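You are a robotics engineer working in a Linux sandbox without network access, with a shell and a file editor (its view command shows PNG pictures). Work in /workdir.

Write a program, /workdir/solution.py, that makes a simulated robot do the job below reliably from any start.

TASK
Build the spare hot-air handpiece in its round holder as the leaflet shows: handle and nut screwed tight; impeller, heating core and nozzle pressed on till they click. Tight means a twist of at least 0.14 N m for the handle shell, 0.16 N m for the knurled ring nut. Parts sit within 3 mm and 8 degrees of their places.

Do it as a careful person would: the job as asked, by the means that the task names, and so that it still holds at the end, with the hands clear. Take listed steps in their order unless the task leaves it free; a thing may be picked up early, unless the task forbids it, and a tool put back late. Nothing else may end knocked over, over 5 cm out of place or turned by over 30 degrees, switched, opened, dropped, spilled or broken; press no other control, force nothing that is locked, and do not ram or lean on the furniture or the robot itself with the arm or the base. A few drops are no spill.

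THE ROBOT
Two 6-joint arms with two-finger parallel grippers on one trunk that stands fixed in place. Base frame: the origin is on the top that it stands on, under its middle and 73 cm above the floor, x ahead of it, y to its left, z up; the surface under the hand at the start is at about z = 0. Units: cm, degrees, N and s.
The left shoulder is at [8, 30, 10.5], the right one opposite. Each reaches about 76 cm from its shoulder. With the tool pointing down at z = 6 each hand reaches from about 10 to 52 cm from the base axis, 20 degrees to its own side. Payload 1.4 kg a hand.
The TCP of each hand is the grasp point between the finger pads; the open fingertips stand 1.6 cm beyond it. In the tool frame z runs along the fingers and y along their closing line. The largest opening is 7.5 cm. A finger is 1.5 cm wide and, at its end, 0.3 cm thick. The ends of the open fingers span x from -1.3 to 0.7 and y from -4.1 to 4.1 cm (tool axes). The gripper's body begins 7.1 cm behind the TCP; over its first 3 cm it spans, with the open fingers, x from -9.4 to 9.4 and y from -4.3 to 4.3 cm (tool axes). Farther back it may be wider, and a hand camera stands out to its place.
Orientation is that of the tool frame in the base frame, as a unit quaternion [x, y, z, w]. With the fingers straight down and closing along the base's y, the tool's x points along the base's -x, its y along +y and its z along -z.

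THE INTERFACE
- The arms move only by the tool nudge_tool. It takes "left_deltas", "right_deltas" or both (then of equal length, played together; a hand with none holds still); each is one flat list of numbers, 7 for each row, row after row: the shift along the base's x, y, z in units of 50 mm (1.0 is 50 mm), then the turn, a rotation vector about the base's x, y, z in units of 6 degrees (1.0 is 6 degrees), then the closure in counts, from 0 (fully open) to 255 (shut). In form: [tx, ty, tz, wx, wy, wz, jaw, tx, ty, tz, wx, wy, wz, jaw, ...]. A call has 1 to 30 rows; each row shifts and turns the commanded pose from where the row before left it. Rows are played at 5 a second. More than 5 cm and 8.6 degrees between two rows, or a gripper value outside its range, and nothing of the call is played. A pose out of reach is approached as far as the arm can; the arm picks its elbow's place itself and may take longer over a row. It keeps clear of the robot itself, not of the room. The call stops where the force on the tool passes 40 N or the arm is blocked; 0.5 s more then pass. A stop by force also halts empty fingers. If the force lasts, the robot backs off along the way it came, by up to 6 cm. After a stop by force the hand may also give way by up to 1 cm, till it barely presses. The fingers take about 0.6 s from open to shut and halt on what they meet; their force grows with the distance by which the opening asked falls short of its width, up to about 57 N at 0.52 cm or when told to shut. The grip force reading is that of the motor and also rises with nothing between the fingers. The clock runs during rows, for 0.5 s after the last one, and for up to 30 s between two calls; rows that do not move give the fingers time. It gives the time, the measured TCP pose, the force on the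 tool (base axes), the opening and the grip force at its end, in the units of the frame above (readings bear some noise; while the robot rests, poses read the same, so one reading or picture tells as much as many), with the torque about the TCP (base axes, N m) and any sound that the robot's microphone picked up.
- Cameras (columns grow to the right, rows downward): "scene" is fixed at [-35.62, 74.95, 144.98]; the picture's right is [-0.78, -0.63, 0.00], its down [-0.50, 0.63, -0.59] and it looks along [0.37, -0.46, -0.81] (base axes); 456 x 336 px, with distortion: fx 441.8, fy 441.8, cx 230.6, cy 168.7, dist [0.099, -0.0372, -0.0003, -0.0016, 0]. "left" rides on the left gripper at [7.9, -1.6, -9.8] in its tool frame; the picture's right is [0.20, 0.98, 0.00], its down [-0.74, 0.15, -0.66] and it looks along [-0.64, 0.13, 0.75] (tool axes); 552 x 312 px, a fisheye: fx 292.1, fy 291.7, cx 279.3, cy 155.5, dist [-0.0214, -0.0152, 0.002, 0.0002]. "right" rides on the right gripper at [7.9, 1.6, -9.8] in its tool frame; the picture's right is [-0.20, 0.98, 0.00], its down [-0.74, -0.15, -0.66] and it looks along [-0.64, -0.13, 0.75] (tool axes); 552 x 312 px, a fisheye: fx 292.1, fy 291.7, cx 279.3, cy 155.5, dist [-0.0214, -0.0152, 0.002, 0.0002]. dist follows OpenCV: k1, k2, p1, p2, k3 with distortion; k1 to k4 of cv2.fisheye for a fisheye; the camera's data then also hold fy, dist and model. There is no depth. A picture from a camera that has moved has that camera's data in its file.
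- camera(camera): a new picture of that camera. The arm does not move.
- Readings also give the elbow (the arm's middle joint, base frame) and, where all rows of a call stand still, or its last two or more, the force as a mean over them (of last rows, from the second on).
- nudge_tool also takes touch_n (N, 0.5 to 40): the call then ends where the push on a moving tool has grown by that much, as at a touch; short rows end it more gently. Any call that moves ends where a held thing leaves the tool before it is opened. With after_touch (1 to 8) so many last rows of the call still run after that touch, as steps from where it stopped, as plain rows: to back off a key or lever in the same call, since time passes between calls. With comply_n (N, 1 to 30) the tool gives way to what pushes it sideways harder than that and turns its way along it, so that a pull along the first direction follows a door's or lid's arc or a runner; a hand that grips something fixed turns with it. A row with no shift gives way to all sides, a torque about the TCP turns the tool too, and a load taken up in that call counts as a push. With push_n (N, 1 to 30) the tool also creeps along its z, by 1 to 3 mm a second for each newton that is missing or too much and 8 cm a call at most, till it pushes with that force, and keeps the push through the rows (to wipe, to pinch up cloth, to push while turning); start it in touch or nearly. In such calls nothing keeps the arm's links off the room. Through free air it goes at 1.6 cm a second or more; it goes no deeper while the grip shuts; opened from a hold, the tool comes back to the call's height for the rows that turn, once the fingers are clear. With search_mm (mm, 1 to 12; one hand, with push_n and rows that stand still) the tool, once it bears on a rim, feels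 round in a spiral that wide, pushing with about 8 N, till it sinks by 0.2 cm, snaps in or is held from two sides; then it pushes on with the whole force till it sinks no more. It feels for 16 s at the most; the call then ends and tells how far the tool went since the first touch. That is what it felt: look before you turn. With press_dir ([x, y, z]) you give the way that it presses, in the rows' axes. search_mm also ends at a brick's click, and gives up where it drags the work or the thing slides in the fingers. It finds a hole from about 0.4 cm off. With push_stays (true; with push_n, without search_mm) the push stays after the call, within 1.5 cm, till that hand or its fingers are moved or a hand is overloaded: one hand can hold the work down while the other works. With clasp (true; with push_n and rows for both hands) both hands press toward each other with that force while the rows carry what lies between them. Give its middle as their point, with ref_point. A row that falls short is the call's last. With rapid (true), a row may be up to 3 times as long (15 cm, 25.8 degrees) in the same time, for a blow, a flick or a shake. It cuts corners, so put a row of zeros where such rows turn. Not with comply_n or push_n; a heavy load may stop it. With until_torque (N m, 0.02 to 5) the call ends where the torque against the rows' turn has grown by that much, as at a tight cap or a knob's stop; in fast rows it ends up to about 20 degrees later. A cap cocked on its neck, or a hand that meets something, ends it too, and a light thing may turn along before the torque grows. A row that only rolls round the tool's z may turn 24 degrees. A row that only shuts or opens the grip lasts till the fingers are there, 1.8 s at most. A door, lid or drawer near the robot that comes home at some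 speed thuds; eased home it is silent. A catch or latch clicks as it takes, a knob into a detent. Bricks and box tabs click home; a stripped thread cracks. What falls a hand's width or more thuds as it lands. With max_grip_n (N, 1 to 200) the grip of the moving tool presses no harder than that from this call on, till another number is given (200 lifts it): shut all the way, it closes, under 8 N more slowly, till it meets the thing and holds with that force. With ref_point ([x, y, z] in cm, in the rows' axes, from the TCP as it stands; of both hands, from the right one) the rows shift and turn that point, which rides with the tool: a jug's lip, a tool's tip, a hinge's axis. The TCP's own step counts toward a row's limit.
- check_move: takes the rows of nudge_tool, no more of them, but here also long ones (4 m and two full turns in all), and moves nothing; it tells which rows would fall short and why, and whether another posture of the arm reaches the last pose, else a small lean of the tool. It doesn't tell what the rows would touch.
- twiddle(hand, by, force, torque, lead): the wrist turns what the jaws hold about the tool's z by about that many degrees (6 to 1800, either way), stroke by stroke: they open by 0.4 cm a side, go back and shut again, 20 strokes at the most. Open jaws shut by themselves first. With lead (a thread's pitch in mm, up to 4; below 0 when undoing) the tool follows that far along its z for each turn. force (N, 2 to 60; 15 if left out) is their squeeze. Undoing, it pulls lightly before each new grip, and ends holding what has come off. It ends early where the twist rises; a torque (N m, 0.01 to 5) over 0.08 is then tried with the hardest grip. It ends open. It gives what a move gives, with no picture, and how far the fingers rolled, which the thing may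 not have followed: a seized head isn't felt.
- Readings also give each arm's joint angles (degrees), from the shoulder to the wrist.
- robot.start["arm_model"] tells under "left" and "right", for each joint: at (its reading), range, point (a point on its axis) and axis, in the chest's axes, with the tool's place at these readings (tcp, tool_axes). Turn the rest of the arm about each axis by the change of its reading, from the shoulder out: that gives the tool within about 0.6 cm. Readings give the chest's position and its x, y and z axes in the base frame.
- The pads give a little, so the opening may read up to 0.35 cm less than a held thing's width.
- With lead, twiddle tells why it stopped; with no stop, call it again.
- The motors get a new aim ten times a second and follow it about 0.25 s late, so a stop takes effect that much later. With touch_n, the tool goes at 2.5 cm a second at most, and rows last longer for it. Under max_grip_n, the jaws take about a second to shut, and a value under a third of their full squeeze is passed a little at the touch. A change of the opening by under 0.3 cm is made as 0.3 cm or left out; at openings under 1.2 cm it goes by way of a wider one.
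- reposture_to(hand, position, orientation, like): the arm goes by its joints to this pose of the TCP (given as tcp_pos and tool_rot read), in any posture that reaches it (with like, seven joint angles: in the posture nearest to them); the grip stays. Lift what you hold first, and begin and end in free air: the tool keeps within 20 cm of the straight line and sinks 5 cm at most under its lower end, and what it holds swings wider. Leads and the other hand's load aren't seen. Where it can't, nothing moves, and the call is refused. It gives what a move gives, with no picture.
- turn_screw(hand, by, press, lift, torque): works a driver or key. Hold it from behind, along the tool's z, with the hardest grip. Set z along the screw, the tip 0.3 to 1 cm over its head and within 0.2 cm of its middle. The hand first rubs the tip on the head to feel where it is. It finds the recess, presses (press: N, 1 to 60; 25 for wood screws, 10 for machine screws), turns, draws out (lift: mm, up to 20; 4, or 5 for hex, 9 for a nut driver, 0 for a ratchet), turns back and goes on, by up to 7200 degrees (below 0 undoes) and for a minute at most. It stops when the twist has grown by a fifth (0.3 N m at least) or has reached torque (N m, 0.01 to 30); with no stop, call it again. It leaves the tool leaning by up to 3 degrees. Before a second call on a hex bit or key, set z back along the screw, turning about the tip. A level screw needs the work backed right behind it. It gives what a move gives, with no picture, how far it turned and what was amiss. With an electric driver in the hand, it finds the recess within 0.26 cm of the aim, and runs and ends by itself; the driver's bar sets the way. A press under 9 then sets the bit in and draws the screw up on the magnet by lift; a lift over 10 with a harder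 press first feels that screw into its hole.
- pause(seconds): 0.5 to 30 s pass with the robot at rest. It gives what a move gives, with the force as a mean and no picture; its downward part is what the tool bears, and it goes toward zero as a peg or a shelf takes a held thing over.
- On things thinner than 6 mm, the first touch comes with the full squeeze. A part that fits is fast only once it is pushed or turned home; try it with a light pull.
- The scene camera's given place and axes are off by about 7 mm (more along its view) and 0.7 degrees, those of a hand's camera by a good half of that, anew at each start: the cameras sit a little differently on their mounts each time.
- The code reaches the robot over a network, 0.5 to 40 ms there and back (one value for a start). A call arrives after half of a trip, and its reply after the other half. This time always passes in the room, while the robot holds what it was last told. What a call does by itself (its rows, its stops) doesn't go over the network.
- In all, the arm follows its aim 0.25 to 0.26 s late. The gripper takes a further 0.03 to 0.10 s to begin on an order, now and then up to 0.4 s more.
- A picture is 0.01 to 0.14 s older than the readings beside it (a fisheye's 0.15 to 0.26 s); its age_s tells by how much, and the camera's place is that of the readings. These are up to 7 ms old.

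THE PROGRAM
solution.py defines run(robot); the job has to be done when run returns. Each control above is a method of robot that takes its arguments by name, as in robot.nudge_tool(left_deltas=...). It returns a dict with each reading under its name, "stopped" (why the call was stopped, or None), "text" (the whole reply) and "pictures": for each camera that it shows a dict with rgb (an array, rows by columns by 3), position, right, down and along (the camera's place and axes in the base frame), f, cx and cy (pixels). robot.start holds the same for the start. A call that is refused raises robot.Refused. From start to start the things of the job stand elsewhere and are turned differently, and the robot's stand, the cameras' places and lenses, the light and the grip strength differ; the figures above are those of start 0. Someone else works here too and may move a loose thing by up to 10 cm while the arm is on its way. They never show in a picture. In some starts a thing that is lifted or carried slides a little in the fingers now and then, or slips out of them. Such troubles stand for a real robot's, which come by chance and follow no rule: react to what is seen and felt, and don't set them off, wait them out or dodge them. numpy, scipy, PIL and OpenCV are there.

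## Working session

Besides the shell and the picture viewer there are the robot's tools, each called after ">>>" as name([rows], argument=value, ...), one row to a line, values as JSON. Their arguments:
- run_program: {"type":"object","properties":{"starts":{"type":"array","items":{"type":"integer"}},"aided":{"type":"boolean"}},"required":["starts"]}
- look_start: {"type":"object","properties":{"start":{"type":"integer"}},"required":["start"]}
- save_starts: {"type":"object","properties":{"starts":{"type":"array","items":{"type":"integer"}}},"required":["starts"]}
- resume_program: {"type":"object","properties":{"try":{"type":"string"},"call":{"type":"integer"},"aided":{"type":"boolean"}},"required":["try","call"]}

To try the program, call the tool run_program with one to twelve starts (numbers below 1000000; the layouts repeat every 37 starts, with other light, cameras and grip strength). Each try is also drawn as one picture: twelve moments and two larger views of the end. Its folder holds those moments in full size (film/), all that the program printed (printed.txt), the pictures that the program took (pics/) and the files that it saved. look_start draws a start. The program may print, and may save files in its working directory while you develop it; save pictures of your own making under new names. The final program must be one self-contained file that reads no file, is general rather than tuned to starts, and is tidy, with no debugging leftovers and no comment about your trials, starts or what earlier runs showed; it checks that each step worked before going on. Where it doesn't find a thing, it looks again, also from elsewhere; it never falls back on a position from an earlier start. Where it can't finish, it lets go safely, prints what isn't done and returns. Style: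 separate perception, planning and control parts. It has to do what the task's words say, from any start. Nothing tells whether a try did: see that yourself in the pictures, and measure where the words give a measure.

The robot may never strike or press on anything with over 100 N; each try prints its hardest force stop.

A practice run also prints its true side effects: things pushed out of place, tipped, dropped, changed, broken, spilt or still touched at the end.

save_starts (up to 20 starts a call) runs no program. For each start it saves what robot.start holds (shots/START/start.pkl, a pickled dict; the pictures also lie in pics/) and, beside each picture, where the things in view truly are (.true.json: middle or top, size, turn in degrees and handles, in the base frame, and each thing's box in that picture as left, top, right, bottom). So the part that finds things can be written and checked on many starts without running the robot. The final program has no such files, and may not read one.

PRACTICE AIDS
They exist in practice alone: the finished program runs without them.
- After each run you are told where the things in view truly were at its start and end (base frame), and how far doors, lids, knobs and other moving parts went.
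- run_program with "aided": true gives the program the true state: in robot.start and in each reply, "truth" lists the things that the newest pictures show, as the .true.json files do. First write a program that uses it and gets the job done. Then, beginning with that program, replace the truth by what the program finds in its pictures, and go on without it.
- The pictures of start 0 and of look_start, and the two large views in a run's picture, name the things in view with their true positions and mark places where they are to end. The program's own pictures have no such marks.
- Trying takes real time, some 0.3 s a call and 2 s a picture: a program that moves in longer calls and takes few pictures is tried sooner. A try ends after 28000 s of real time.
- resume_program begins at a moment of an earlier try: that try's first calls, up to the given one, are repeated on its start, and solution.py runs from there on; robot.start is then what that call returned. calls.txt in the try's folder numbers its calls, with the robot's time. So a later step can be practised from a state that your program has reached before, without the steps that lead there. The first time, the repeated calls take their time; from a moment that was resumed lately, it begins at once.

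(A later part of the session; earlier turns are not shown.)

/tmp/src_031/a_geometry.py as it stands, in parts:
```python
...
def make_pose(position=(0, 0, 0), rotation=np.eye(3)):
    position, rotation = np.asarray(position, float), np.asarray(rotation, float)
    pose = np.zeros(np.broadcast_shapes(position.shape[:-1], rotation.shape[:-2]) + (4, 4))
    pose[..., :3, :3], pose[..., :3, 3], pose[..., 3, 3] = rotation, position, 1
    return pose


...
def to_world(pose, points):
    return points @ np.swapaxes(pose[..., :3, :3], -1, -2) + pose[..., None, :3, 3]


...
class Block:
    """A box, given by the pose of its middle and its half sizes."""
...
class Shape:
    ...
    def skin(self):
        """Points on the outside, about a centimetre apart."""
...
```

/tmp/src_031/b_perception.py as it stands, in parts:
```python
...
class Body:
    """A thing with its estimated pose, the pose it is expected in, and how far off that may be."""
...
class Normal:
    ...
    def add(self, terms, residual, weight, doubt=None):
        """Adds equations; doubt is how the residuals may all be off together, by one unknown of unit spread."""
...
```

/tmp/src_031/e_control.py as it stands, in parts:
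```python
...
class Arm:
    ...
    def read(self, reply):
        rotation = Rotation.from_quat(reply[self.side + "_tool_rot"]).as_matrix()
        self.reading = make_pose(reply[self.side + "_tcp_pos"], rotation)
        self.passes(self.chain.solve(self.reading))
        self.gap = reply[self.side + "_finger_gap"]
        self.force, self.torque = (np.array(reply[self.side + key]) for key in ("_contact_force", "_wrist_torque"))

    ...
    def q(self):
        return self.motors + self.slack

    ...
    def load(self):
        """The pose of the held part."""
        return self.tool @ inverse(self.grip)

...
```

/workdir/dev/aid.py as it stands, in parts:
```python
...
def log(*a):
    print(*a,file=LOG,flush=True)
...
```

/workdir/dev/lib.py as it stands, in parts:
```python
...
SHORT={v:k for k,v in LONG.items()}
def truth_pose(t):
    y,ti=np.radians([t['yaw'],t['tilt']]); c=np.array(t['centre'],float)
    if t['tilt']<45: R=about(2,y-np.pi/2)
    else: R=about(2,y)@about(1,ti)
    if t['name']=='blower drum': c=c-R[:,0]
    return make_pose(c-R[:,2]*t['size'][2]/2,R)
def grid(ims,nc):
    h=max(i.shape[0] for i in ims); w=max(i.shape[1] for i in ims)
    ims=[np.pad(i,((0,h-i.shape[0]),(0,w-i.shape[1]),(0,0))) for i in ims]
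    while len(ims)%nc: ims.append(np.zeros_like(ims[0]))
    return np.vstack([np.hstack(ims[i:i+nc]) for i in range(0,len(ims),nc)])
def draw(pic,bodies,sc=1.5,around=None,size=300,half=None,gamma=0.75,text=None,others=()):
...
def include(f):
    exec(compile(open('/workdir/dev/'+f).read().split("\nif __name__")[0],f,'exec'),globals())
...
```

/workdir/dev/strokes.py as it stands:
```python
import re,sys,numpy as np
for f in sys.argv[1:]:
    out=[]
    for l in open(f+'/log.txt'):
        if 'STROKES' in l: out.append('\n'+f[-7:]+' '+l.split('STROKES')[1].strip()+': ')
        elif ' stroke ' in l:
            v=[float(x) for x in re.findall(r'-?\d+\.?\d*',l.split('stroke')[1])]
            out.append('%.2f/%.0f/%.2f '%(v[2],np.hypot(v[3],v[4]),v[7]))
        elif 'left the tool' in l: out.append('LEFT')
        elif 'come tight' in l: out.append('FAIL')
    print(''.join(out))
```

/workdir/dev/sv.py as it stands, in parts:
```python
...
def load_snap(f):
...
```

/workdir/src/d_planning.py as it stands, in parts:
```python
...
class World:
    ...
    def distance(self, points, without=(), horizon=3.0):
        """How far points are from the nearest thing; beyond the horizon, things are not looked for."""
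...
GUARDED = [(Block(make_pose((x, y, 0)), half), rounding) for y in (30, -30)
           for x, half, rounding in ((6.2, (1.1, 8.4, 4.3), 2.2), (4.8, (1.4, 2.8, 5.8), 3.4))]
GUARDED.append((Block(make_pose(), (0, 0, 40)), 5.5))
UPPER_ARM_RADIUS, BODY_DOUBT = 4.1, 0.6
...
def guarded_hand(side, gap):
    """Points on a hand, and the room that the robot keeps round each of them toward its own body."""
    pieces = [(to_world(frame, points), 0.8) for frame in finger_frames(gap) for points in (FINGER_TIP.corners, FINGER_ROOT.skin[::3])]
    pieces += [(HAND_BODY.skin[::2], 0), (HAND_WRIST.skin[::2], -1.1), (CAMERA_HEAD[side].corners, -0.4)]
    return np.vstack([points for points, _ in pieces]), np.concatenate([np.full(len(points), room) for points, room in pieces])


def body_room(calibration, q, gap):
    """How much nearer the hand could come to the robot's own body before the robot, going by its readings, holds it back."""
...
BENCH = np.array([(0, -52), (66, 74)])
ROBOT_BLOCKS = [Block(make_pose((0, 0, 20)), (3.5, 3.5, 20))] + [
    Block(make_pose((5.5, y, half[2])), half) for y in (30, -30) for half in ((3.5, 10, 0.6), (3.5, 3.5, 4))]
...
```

```bash
cd /workdir; cat > dev/sc8.py <<'E'
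exec(open('/workdir/dev/lib.py').read()); include('sv.py')
D=pickle.load(open('/tmp/sc4.pkl','rb')); b=np.array([d[3] for d in D])==1
st,cal,pics,W=load_snap('runs/031_start7/s*_done_core.pkl')
GUARDED.pop()
r=np.array([body_room(cal[s],q[None],g)[0] for s,g,q,_,fr in D])
P=np.array([to_world(fr[6],guarded_hand(s,round(g))[0]) for s,g,q,_,fr in D]); kept=guarded_hand('left',4)[1]
near=np.hypot(P[...,0],P[...,1]).min(1)<12; P,r,b=P[near],r[near],b[near]; print(near.sum(),b.sum())
out=[]
for x,hx,hy,h,ro in itertools.product((-4,-2,0,1),(0,2),(0,2,4),(1,3,5,8,11,20),(2,3,4,5,6)):
    m=np.minimum((Block(make_pose((x,0,0)),(hx,hy,h)).distance(P)-ro-kept).min(1),r); e=np.where(b,m,np.minimum(m,0)); out.append((np.minimum(abs(e),2).mean(),x,hx,hy,h,ro,*np.percentile(e[b],[5,50,95]),np.percentile(e[~b],5)))
for o in sorted(out)[:8]: print(np.array(o))
print(np.array([o for o in out if o[1:6]==(0,0,0,20,5)]))
E
export OMP_NUM_THREADS=1; python dev/sc8.py
```

```text
556 375
[ 0.41  0.    0.    0.    8.    4.   -1.18  0.22  1.77 -0.68]
[ 0.42  0.    0.    0.   11.    3.   -0.95  0.25  1.88 -0.43]
[ 0.42 -2.    2.    0.    8.    4.   -1.2   0.22  1.77 -0.75]
[ 0.42 -2.    2.    0.   11.    3.   -1.    0.24  1.88 -0.44]
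[ 0.42  1.    0.    0.    8.    3.   -0.89  0.29  2.18 -0.29]
[ 0.42  1.    0.    0.   11.    2.   -0.81  0.3   2.16 -0.19]
[ 0.42  1.    0.    2.   11.    2.   -1.17  0.18  1.3  -0.85]
[ 0.42 -2.    0.    0.    8.    5.   -0.84  0.3   1.94 -0.79]
[[ 0.74  0.    0.    0.   20.    5.   -3.08 -0.05  0.93 -2.66]]
```

```bash
cd /workdir; sed -i 's/GUARDED.append((Block(make_pose(), (0, 0, 40)), 5.5))/GUARDED.append((Block(make_pose(), (0, 0, 8.5)), 4.0))/; s/ROBOT_BLOCKS = \[Block(make_pose((0, 0, 20)), (3.5, 3.5, 20))\]/ROBOT_BLOCKS = [Block(make_pose((0, 0, 7)), (3.5, 3.5, 7))]/' src/d_planning.py
cat runs/0[23]*/log.txt | grep '\[call' | sed 's/.*| //' | sed -E 's/-?[0-9]+\.?[0-9]*/N/g' | sort | uniq -c | sort -rn | cut -c1-330 | head -40; grep -h "SETBACK" runs/03[01]*/log.txt | sed -E 's/^[0-9]+ t=[0-9]+ w=[0-9]+ //' | sort | uniq -c | sort -rn | cut -c1-220
```

```text
     20 heard: snap
     14 stopped in row N (left hand): the held thing left the tool; the commanded pose is now the measured one
      9 right hand out of reach, approached as far as the arm can: row N (row N: the arm would meet the robot's body; short by N cm and N degrees)
      4 right hand out of reach, approached as far as the arm can: row N (row N: the arm can't take that pose from this posture; short by N cm and N degrees)
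      3 stopped in row N (right hand): the held thing left the tool; the commanded pose is now the measured one
      3 heard: thud
      2 stopped in row N (left hand): the force on the tool passed its limit at N N (the readings are from after the stop); the commanded pose is now the measured one
      1 stopped in row N (left hand): the arm was blocked (hand on something outside); the commanded pose is now the measured one
     25 SETBACK a part is not where it was @ ['put_on', 'take']
     20 SETBACK there is no free way for the right arm @ ['put_on', 'bring', 'watch', 'travel']
     16 SETBACK there is no way to bring the motor to the stack @ ['put_on']
     12 SETBACK the motor was not found @ ['put_on']
      9 SETBACK there is no way to bring the mica to the stack @ ['put_on']
      8 SETBACK the drum was not found @ ['put_on']
      8 SETBACK the damper was not found @ ['put_on']
      7 SETBACK the mica was not found @ ['put_on']
      6 SETBACK the motor is not on the stack @ ['finish', 'height_on_stack']
      4 SETBACK the nut does not come tight @ ['finish', 'screw']
      4 SETBACK the nozzle has shifted @ ['put_on', 'take']
      4 SETBACK a part is not where it was @ ['put_on', 'clear_round', 'shift_aside', 'take']
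      2 SETBACK the right hand's fingers met something @ ['put_on', 'take', 'close_in']
      1 SETBACK the nozzle was not found @ ['put_on']
      1 SETBACK the nozzle slipped out of the right hand @ ['put_on', 'clear_round', 'shift_aside', 'set_down', 'travel', 'follow', 'play']
      1 SETBACK the mica is not on the stack @ ['finish', 'height_on_stack']
      1 SETBACK the mica does not slide home @ ['put_on', 'slide_on', 'lower']
      1 SETBACK the left hand's fingers met something @ ['put_on', 'take', 'close_in']
      1 SETBACK the handle has shifted @ ['put_on', 'take']
      1 SETBACK the fingers did not close on the nozzle @ ['put_on', 'take', 'pinch']
      1 SETBACK the drum slipped out of the left hand @ ['put_on', 'take', 'slide', 'trace', 'play']
      1 SETBACK the drum slipped out of the left hand @ ['put_on', 'bring', 'travel', 'follow', 'play']
      1 SETBACK the drum does not slide home @ ['finish', 'slide_on', 'lower']
      1 SETBACK the damper is not on the stack @ ['finish', 'height_on_stack']
      1 SETBACK the core has shifted @ ['put_on', 'take']
```

```bash
cd /workdir; grep -n -m1 -A14 "robot's body" runs/031_start16/log.txt | cut -c1-330; grep -B3 -m1 "robot's body" runs/031_start16/log.txt | cut -c1-250;  python dev/strokes.py runs/031_start{0,10,14,6}
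```

```text
35:   [call 197 t=260] {'touch_n': 10}  | right hand out of reach, approached as far as the arm can: row 3 (row 3: the arm would meet the robot's body; short by 1.3 cm and 0.0 degrees)
36-   [call 198 t=260] {}  | right hand out of reach, approached as far as the arm can: row 1 (row 1: the arm would meet the robot's body; short by 0.9 cm and 0.0 degrees)
37-   [call 199 t=261] {}  | right hand out of reach, approached as far as the arm can: row 1 (row 1: the arm would meet the robot's body; short by 0.9 cm and 0.0 degrees)
38-   [call 200 t=262] {'touch_n': 10}  | right hand out of reach, approached as far as the arm can: row 1 (row 1: the arm would meet the robot's body; short by 0.4 cm and 0.0 degrees)
39-   [call 201 t=262] {}  | right hand out of reach, approached as far as the arm can: row 1 (row 1: the arm would meet the robot's body; short by 1.0 cm and 0.0 degrees)
40-201 t=262 w=456 SETBACK the right hand's fingers met something @ ['put_on', 'take', 'close_in']
41-212 t=281 w=465 found impeller z -0.02 tilt 0.0/0 err [-8.9 -5.  -0.2] [13.11 19.6   0.68]
42-212 t=281 w=465 PLAN impeller cost 4.6 right early 0.0 skew 0 from [13. 20.  1.] tool [-0.09  0.33 -0.94] -> [-0.17  0.3  -0.94] to [ 27. -12.   5.]
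43-216 t=294 w=469 take impeller z -0.02 tilt 0.0/0 err [-8.7 -3.7 -0.2] moved [0.2 1.4 0.  0.  0.  0. ] worth 0.56
44-   [call 217 t=298] {'touch_n': 10}  | right hand out of reach, approached as far as the arm can: row 7 (row 7: the arm would meet the robot's body; short by 1.4 cm and 0.0 degrees)
45-   [call 218 t=299] {}  | right hand out of reach, approached as far as the arm can: row 1 (row 1: the arm would meet the robot's body; short by 1.0 cm and 0.0 degrees)
46-   [call 219 t=299] {'touch_n': 10}  | right hand out of reach, approached as far as the arm can: row 1 (row 1: the arm would meet the robot's body; short by 0.4 cm and 0.0 degrees)
47-   [call 220 t=300] {}  | right hand out of reach, approached as far as the arm can: row 1 (row 1: the arm would meet the robot's body; short by 1.0 cm and 0.0 degrees)
48-220 t=300 w=470 SETBACK the right hand's fingers met something @ ['put_on', 'take', 'close_in']
49-END ['damper'] 3 t=304 w=472
192 t=249 w=451 done damper
192 t=249 w=452 PLAN impeller cost 4.6 right early 0.0 skew 0 from [13. 20.  1.] tool [-0.09  0.33 -0.94] -> [-0.17  0.3  -0.94] to [ 27. -12.   5.]
196 t=258 w=454 take impeller z 0.00 tilt 0.0/0 err [-9.2 -3.2  0. ] moved [-0.6  0.8  0.   0.   0.  -0. ] worth 0.59
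   [call 197 t=260] {'touch_n': 10}  | right hand out of reach, approached as far as the arm can: row 3 (row 3: the arm would meet the robot's body; short by 1.3 cm and 0.0 degrees)

_start0 3.04 right 9 [-0.13  0.48 -0.87]: -0.02/1/11.45 0.00/1/11.05 0.04/1/11.11 0.04/1/11.13 0.08/1/10.94 0.07/1/10.85 0.02/0/10.73 0.05/3/10.71 0.27/1/10.89 0.24/1/10.82 
_start0 3.67 left 8 [ 0.77  0.01 -0.64]: 0.01/2/17.87 0.08/1/17.70 0.06/1/17.63 0.09/1/17.47 0.05/1/17.58 0.07/1/17.53 0.06/2/17.40 0.07/2/17.36 0.04/0/17.52 0.03/1/17.46 0.10/2/17.46 LEFT0.00/2/17.10 LEFT0.01/2/16.59 0.26/2/17.79 FAIL
_start0 3.81 left 8 [ 0.76 -0.   -0.65]: -0.03/0/17.62 LEFT-0.02/1/16.43 LEFT-0.01/3/16.49 LEFT-0.03/2/16.28 LEFT-0.04/3/16.51 0.15/1/17.02 0.15/0/17.15 0.28/2/17.06 0.16/1/17.19 LEFT0.04/2/16.15 0.27/1/17.00 LEFT-0.05/1/16.20 LEFT0.08/3/16.49 0.13/2/17.00 FAIL
_start0 3.80 left 8 [ 0.77 -0.02 -0.64]: -0.01/1/17.33 0.20/2/17.19 0.22/3/17.26 

start10 3.04 right 9 [-0.13  0.48 -0.87]: 0.05/1/11.15 0.01/0/10.89 0.07/1/10.95 0.05/1/11.10 0.03/1/10.61 0.03/2/10.75 0.01/2/10.98 0.03/2/10.73 0.33/2/10.82 0.45/4/11.24 
start10 3.67 left 8 [ 0.77 -0.   -0.64]: -0.01/3/17.63 0.03/1/17.69 0.06/1/17.75 0.04/1/17.69 0.02/2/17.43 0.03/1/17.51 0.07/2/17.38 0.04/2/17.51 0.05/1/17.48 0.08/1/17.43 0.07/1/17.34 0.56/2/17.56 0.57/1/17.48 

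start14 3.05 right 9 [-0.13  0.48 -0.87]: 0.03/1/11.04 0.05/1/10.90 0.03/2/10.88 0.01/1/10.79 0.00/1/10.88 0.00/2/10.65 0.02/1/10.95 0.05/2/10.50 0.26/2/10.65 0.28/1/10.81 
start14 3.67 left 8 [ 0.77  0.   -0.64]: -0.02/3/17.71 0.05/1/17.69 0.09/1/17.72 0.07/2/17.50 0.04/2/17.57 0.03/2/17.37 0.06/1/17.67 0.06/0/17.48 0.07/1/17.45 0.03/2/17.53 0.07/1/17.59 0.50/2/17.39 LEFT-0.03/0/16.90 LEFT-0.01/1/18.66 FAIL
start14 3.84 left 8 [ 0.77  0.   -0.64]: -0.02/2/17.25 0.57/1/16.83 LEFT0.04/1/16.52 0.67/1/17.06 0.68/1/17.08 

_start6 3.04 left 9 [ 0.49  0.13 -0.86]: -0.04/2/11.22 0.04/1/11.16 0.05/0/11.17 0.01/2/10.83 0.05/2/10.93 0.01/1/10.92 0.07/1/10.79 0.03/2/10.79 0.48/1/10.75 0.42/1/10.89 
_start6 3.68 right 8 [-0.19  0.74 -0.64]: 0.02/1/17.80 0.04/2/17.77 0.05/1/17.52 0.05/2/17.52 0.05/3/17.48 0.07/2/17.32 0.04/1/17.23 0.06/2/17.30 0.07/1/17.28 0.04/3/17.37 0.06/2/17.26 0.58/3/17.38 LEFT0.01/0/18.60 LEFT0.00/1/18.67 FAIL
_start6 3.82 right 8 [-0.19  0.74 -0.65]: 0.05/1/16.90 0.66/3/17.08 0.54/3/17.15 
```

```bash
cd /workdir; ls runs/031_start4 | grep -E "^s0" | head -40 | tr '\n' ' '; cat > dev/t16.py <<'E'
exec(open('/workdir/dev/lib.py').read()); include('sv.py')
ims=[]
for k in (4,0,3,7,8,12,14,16):
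    f=sorted(glob.glob('runs/031_start%d/s*_meas_drum.pkl'%k))[1]
    st,cal,pics,W=load_snap(f); b=Body(*st['body'])
    ims+=[draw(p,[b],around=to_world(b.pose,np.array([[3.,0,1.2]]))[0],half=3.5,size=300,text=str(k)) for p in pics]
cv2.imwrite('/tmp/a.jpg',grid(ims,4))
E
export OMP_NUM_THREADS=1; python dev/t16.py
```

```text
s0074_survey.pkl s0078_take_drum.pkl s0091_meas_drum.pkl s0097_meas_drum.pkl s0108_meas_drum.pkl s0123_meas_drum.pkl s0139_meas_drum.pkl s0154_meas_drum.pkl s0166_meas_drum.pkl s0180_meas_drum.pkl s0199_meas_drum.pkl s0212_meas_drum.pkl s0236_meas_drum.pkl s0254_meas_drum.pkl s0268_HEIG_drum.pkl s0275_HEIG_drum.pkl s0278_take_drum.pkl s0287_meas_drum.pkl s0304_meas_drum.pkl s0317_meas_drum.pkl s0339_meas_drum.pkl s0360_meas_drum.pkl s0373_meas_drum.pkl s0392_meas_drum.pkl s0408_meas_drum.pkl s0420_meas_drum.pkl s0428_meas_drum.pkl s0441_meas_drum.pkl s0452_meas_drum.pkl s0460_setback.pkl s0478_take_drum.pkl s0491_meas_drum.pkl s0502_meas_drum.pkl s0518_HEIG_drum.pkl s0518_done_drum.pkl s0522_take_motor.pkl s0534_meas_motor.pkl s0542_meas_motor.pkl s0555_HEIG_motor.pkl s0555_done_motor.pkl 
```

View /tmp/a.jpg

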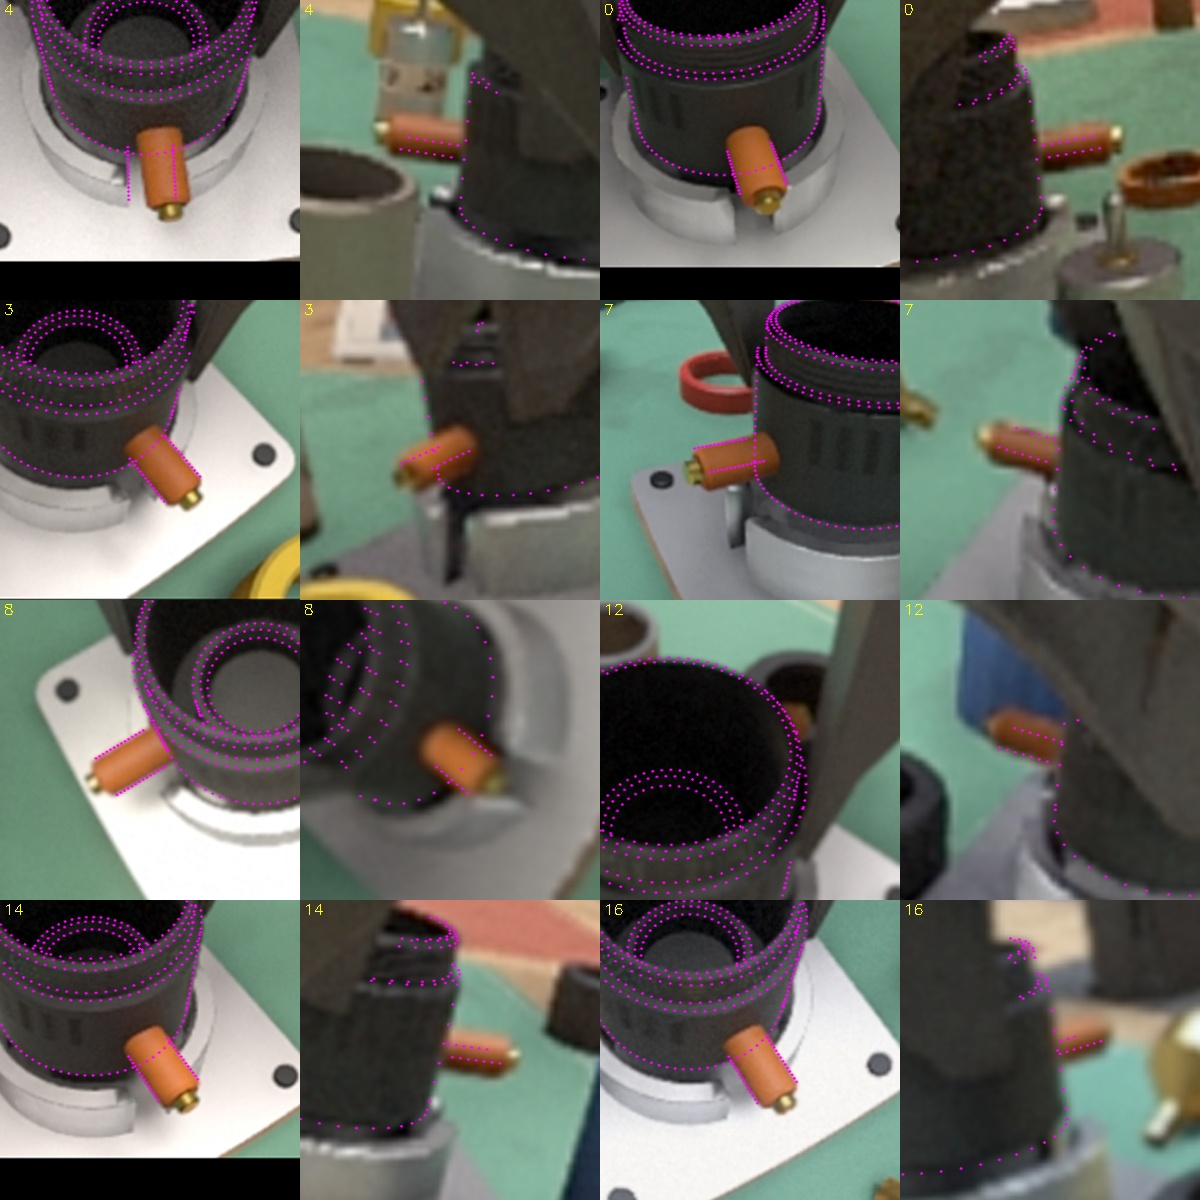

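```bash
cd /workdir; cat > dev/pecks.py <<'E'
import sys,re,collections
C=collections.defaultdict(list)
for d in sys.argv[1:]:
    name=None; hs=[]; early=None
    for l in open(d+'/log.txt'):
        if ' PLAN ' in l and 'early' in l: early=l.split('early')[1].split()[0]
        if ' measure ' in l: name=l.split('measure')[1].split()[0]
        if ' down ' in l: hs.append(float(l.split('down')[1].split()[0]))
        if (' HEIGHT ' in l or 'SETBACK' in l) and hs: C[name].append((d[-2:].strip('t'),early,hs)); hs=[]
for n,v in C.items(): print(n,len(v),'early',dict(collections.Counter(e for _,e,_ in v)),[(d,h) for d,e,h in v if len(h)>1])
E
python dev/pecks.py runs/029* runs/030* runs/031* | cut -c1-420
```

```text
drum 19 early {'0.3': 4, '0.6': 12, '1.0': 3} [('2', [2.47, 1.12]), ('4', [1.66, 1.71, 1.71, 1.59, 2.46, 2.64, 2.86, 4.96, 1.66, 1.57, 1.37]), ('4', [1.69, 1.68, 1.7, 1.8, 1.87, 1.74, 1.76, 1.66, 2.34, 3.24, 3.08, 3.32])]
motor 15 early {'0.6': 9, '0.3': 6} []
damper 9 early {'1.5': 9} []
impeller 7 early {'0.0': 7} [('0', [5.61, 5.63, 5.62, 5.63, 5.59, 5.58]), ('10', [5.58, 5.61, 5.61, 5.62, 5.6, 5.6, 5.61])]
handle 7 early {'0.0': 7} []
sleeve 7 early {'0.0': 7} []
trim 7 early {'0.0': 6, '0.3': 1} []
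core 7 early {'0.0': 7} [('14', [16.22, 16.27])]
mica 7 early {'0.0': 7} [('0', [22.61, 22.47, 21.64, 21.48, 21.42, 21.47, 21.22, 17.08]), ('4', [22.65, 22.82, 22.83, 22.85, 22.89, 22.85, 22.88, 22.92, 22.91, 22.87, 21.1, 20.42])]
barrel 5 early {'0.0': 5} [('0', [21.93, 21.96, 21.87, 21.95, 21.92, 21.92, 22.1, 22.1, 16.06])]
insulator 5 early {'0.0': 5} []
nut 5 early {'0.0': 5} []
guard 5 early {'0.0': 5} []
nozzle 5 early {'0.0': 5} []
```

```bash
cd /workdir; for k in 6 8; do head -2 runs/031_start$k/log.txt | cut -c1-700; grep -E "nozzle|handle" runs/031_start$k/log.txt | grep -v survey | tail -n +2 | cut -c1-200 | head -24; done; python - <<'E'
import glob,json
for f in sorted(glob.glob('/workdir/shots/*/pics/000_scene.true.json')+glob.glob('/workdir/shots/*/*scene*.true.json')):
    T=json.load(open(f)); T=T if isinstance(T,list) else T.get('things',T)
    print(f.split('/')[3],[(t['name'],t['tilt'],t['centre']) for t in T if 'tilt' in t and t['tilt'] not in (0,90,115,85,86,92,88,93) and 'leaf' not in t['name']])
E
```

```text
74 t=91 w=364 survey holder [33.49  3.62 -0.02] missing ['nozzle'] furniture 7
    impeller z -0.00 tilt 0.0/0 err [ 4.1 -2.6 -0. ] | insulator z 0.00 tilt 0.1/0 err [ 6.6 -3.7  0. ] | trim z 0.01 tilt 0.1/0 err [ 2.9 -3.8  0.1] | sleeve z 0.01 tilt 0.1/0 err [ 5.  -2.8  0.1] | barrel z -0.01 tilt 0.1/0 err [ 3.2 -3.3 -0.1] | mica z -0.00 tilt 0.1/0 err [ 3.7 -4.9 -0. ] | guard z 0.01 tilt 0.1/0 err [ 4.  -3.4  0.1] | damper z 0.01 tilt 0.1/0 err [ 4.8 -2.   0.1] | nut z -0.00 tilt 0.0/0 err [ 4.7 -4.  -0.5] | drum z 0.01 tilt 0.2/0 err [ 6.6 -3.   0.1] yaw -1 | core z 1.08 tilt 93.7/94 err [ 5.5 -2.7 -0.2] | motor z 0.01 tilt 0.0/0 err [ 6.5 -3.9  0.1] | handle z 3.15 tilt 96.7/98 err [ 8.5 -4.3  0.9]
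238 t=304 w=489 PLAN handle cost 4.9 left early 0.0 skew 0 from [36. 39.  2.] tool [ 0.05 -0.11 -0.99] -> [ 0.25 -0.97  0.  ] to [33.  4.  4.]
242 t=317 w=492 take handle z 3.06 tilt 95.9/98 err [ 7.  -4.3  0.9] moved [-2.5 -0.5 -0.9  0.8  0.2 -1. ] worth 0.49
252 t=334 w=504 measure handle z 7.67 tilt 2.8/3 err [ 4.5 -3.9  0.1] | rel [ 5.8 -2.7] sup [ 0.59 -1.    0.58  0.52] play [0.2 0.6]
262 t=341 w=511 measure handle z 5.03 tilt 0.2/0 err [ 5.1 -4.1 -0.2] | rel [0.6 0. ] sup [ 0.56 -1.    0.57  0.6 ] play [0.2 0.2]
278 t=355 w=519 HEIGHT handle z 4.33 tilt 0.3/0 err [ 4.1 -3.6 -0.2] | rel [-0.5  0.4] sup [ 0.68 -1.    0.61  0.67] play [0.3 0.1] exp 4.35 worth 0.63
282 t=365 w=526 take handle z 4.36 tilt 0.1/0 err [ 4.2 -3.1  0.1] moved [0. 0. 0. 0. 0. 0.] worth 0.00
365 t=516 w=594 HEIGHT handle z 3.69 tilt 0.2/0 err [ 4.5 -3.3 -1.6] | rel [-0.   0.3] sup [0.44 0.74 0.51 0.67] play [0.5 0.2] exp 3.85 worth 0.45
365 t=516 w=594 done handle
984 t=1330 w=1120 SETBACK the nozzle was not found @ ['put_on']
1056 t=1426 w=1171 found nozzle z 1.97 tilt 116.2/98 err [ 17.  -11.5  -2.5] [35.2  -3.55  1.15]
1056 t=1426 w=1174 PLAN nozzle cost 30.2 right early None skew 0 from [35. -4.  1.] tool [ 0.01  0.23 -0.97] -> [-0.02  0.06 -1.  ] to [19. -6.  2.]
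1059 t=1443 w=1178 take nozzle z 1.97 tilt 116.3/98 err [ 17.8 -10.8  -2.5] moved [ 0.8  0.7  0.1 -0.1  0.1 -0.1] worth 0.16
1138 t=1545 w=1228 found nozzle z 1.97 tilt 116.3/98 err [ 17.1 -11.5  -2.5] [35.21 -3.55  1.15]
1138 t=1545 w=1230 PLAN nozzle cost 32.2 right early None skew 0 from [35. -4.  1.] tool [ 0.    0.23 -0.97] -> [-0.02  0.06 -1.  ] to [19. -6.  2.]
1141 t=1561 w=1235 take nozzle z 1.97 tilt 116.2/98 err [ 16.7 -11.   -2.5] moved [-0.4  0.7 -0.  -0.2 -0.1 -0.4] worth 0.17
1292 t=1758 w=1326 found nozzle z 1.98 tilt 116.3/98 err [ 16.9 -11.7  -2.4] [35.19 -3.57  1.16]
1292 t=1758 w=1328 PLAN nozzle cost 30.8 right early None skew 0 from [35. -4.  1.] tool [ 0.34  0.28 -0.9 ] -> [-0.1   0.39 -0.92] to [19. -6.  2.]
1295 t=1773 w=1331 take nozzle z 1.99 tilt 116.5/98 err [ 17.5 -11.3  -2.4] moved [ 0.6  0.5  0.1 -0.2  0.2 -0.2] worth 0.23
1446 t=1972 w=1429 found nozzle z 1.98 tilt 116.3/98 err [ 17.  -11.6  -2.4] [35.2  -3.56  1.16]
1446 t=1972 w=1431 PLAN nozzle cost 31.0 right early None skew 0 from [35. -4.  1.] tool [ 0.    0.23 -0.97] -> [-0.02  0.06 -1.  ] to [19. -6.  2.]
1449 t=1987 w=1435 take nozzle z 1.98 tilt 116.3/98 err [ 16.5 -11.   -2.4] moved [-0.6  0.8 -0.  -0.2 -0.1 -0.4] worth 0.21
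1600 t=2184 w=1531 found nozzle z 1.97 tilt 116.3/98 err [ 17.1 -11.8  -2.4] [35.21 -3.58  1.16]
1600 t=2184 w=1534 PLAN nozzle cost 30.9 right early None skew 0 from [35. -4.  1.] tool [ 0.    0.23 -0.97] -> [-0.02  0.06 -1.  ] to [19. -6.  2.]
1603 t=2200 w=1538 take nozzle z 1.98 tilt 116.4/98 err [ 17.5 -11.8  -2.4] moved [ 0.4  0.1  0.1 -0.2  0.1 -0.2] worth 0.16
74 t=92 w=345 survey holder [31.94 24.11 -0.03] missing [] furniture 7
    trim z 0.03 tilt 0.0/0 err [-11.2   1.1   0.3] | insulator z -0.01 tilt 0.0/0 err [-10.9   0.2  -0.1] | barrel z -0.00 tilt 0.1/0 err [-10.2   0.7  -0. ] | sleeve z 0.02 tilt 0.2/0 err [-11.5   1.9   0.2] | mica z -0.00 tilt 0.1/0 err [-11.1  -0.2  -0. ] | impeller z -0.01 tilt 0.0/0 err [-11.8   1.8  -0.1] | nut z 0.01 tilt 0.1/0 err [-11.9  -0.6  -0.4] | damper z -0.01 tilt 0.1/0 err [-11.4   1.8  -0.1] | guard z 0.00 tilt 0.0/0 err [-9.8  0.4  0. ] | motor z -0.00 tilt 0.0/0 err [-11.8   1.1  -0. ] | nozzle z 1.87 tilt 114.9/115 err [-10.5  -0.3  -0.1] | core z 1.06 tilt 93.4/94 err [-10.3  -0.2  -0.3] | drum z -0.01 tilt 0.0/0 err [-11.2   0.9  -0.1] yaw 0 | handle z 2.90 tilt 93.0/9
0 [('handle shell', 98, [40.7, -2.6, 2.3]), ('ceramic heating core', 94, [20.0, -1.5, 0.9])]
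1 [('handle shell', 98, [20.6, 8.2, 2.3]), ('ceramic heating core', 94, [40.9, 13.0, 0.9])]
10 [('handle shell', 98, [49.4, 26.6, 2.3]), ('ceramic heating core', 94, [40.2, -2.8, 0.9])]
11 [('handle shell', 98, [19.0, 31.9, 2.3]), ('ceramic heating core', 94, [43.6, -20.1, 0.9])]
12 [('handle shell', 98, [13.2, 8.6, 2.3]), ('ceramic heating core', 94, [16.5, -31.9, 0.9])]
13 [('ceramic heating core', 94, [43.2, -4.2, 0.9])]
14 [('handle shell', 98, [32.1, 22.8, 2.3]), ('ceramic heating core', 94, [40.9, 5.0, 0.9])]
15 [('handle shell', 98, [32.1, 23.2, 2.3]), ('ceramic heating core', 94, [41.8, 12.2, 0.9])]
16 [('handle shell', 98, [11.6, 5.7, 2.3]), ('ceramic heating core', 94, [24.8, 6.8, 0.9])]
17 [('handle shell', 98, [38.1, 12.0, 2.3]), ('ceramic heating core', 94, [42.7, -0.9, 0.9])]
18 [('handle shell', 98, [49.1, 23.6, 2.3]), ('ceramic heating core', 94, [22.2, -13.4, 0.9])]
19 [('handle shell', 98, [39.2, 20.4, 2.3]), ('ceramic heating core', 94, [36.4, 0.3, 0.9])]
2 [('handle shell', 98, [24.6, 47.1, 2.3]), ('ceramic heating core', 94, [29.5, 35.7, 0.9])]
3 [('handle shell', 98, [17.8, 38.9, 2.3]), ('ceramic heating core', 94, [34.5, 1.9, 0.9])]
37 [('handle shell', 98, [40.7, -2.6, 2.3]), ('ceramic heating core', 94, [20.0, -1.5, 0.9])]
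38 [('handle shell', 98, [20.6, 8.2, 2.3]), ('ceramic heating core', 94, [40.9, 13.0, 0.9])]
39 [('handle shell', 98, [24.6, 47.1, 2.3]), ('ceramic heating core', 94, [29.5, 35.7, 0.9])]
4 [('ceramic heating core', 94, [24.6, 27.9, 0.9])]
5 [('handle shell', 98, [28.0, 21.2, 2.3]), ('ceramic heating core', 94, [24.2, -18.9, 0.9])]
6 [('handle shell', 98, [35.4, 39.7, 2.3]), ('ceramic heating core', 94, [25.8, 15.6, 0.9]), ('brass nozzle', 98, [33.5, -2.4, 1.4])]
7 [('handle shell', 98, [29.5, 49.9, 2.3]), ('ceramic heating core', 94, [10.6, 0.8, 0.9])]
74 [('handle shell', 98, [40.7, -2.6, 2.3]), ('ceramic heating core', 94, [20.0, -1.5, 0.9])]
75 [('handle shell', 98, [20.6, 8.2, 2.3]), ('ceramic heating core', 94, [40.9, 13.0, 0.9])]
8 [('ceramic heating core', 94, [27.9, 8.5, 0.9])]
9 [('handle shell', 98, [25.4, 0.5, 2.3]), ('ceramic heating core', 94, [36.7, -6.5, 0.9])]
```

```bash
cd /workdir; cat > dev/t17.py <<'E'
exec(open('/workdir/dev/lib.py').read())
import json
R=[]
for k in range(20):
    f=glob.glob('/workdir/shots/%d/**/*scene*.true.json'%k,recursive=True)[0]; T=json.load(open(f)); T=T if isinstance(T,list) else T.get('things',T); T={t['name']:t for t in T}
    if 'scrap tray' not in T: print(k,'no tray'); continue
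    h=np.add(T['scrap tray']['centre'],(6.5,40.5,0))*(1,1,0); P=Block(make_pose(h),(5.2,5.2,10))
    for n,t in T.items():
        if n in SHORT:
            b=Body(SHORT[n],truth_pose(t)); R.append((P.distance(to_world(b.pose,b.shape.skin())).min(),k,SHORT[n],t['tilt'],(np.array(t['centre'])-h).round(1),t['yaw']))
for r in sorted(R,key=lambda r:r[0])[:22]: print('%.1f'%r[0],*r[1:])
E
python dev/t17.py
```

```text
2 no tray
4 no tray
7 no tray
8 no tray
-2.4 13 handle 92 [-6.3 -1.4  2.7] 65.0
-0.7 6 nozzle 98 [ 0.5 -6.4  1.4] 110.0
-0.1 10 core 94 [7.2 3.2 0.9] -118.0
-0.0 9 nozzle 115 [7.1 6.  1.1] -18.0
-0.0 19 handle 98 [6.2 6.4 2.3] -27.0
0.0 19 insulator 0 [ 6.8 -4.1  0.4] -64.0
0.1 12 nut 0 [-7.4 -1.3  1.4] -2.0
0.1 3 nut 0 [ 5.3 -7.3  1.4] -84.0
0.2 6 guard 0 [-5.9 -6.5  1.6] 161.0
0.2 9 handle 98 [-7.6 -3.5  2.3] -82.0
0.2 16 nut 0 [-2.1  7.5  1.4] 34.0
0.3 15 handle 98 [-0.9  9.2  2.3] -25.0
0.4 0 handle 98 [7.7 3.4 2.3] -96.0
0.4 12 guard 0 [-5.  -7.3  1.6] 73.0
0.4 15 nozzle 115 [-2.9 -7.3  1.1] 120.0
0.5 3 sleeve 0 [7.5 6.4 2.5] 6.0
0.6 14 sleeve 0 [-7.9  2.8  2.5] -24.0
0.7 6 nut 0 [8.  1.2 1.4] 135.0
0.7 10 mica 0 [-2.8 -6.9  2.5] -18.0
0.8 0 motor 0 [-3.2  7.2  2.6] -61.0
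0.9 17 handle 98 [5.1 8.  2.3] -28.0
0.9 15 core 94 [ 8.8 -1.8  0.9] 134.0
```

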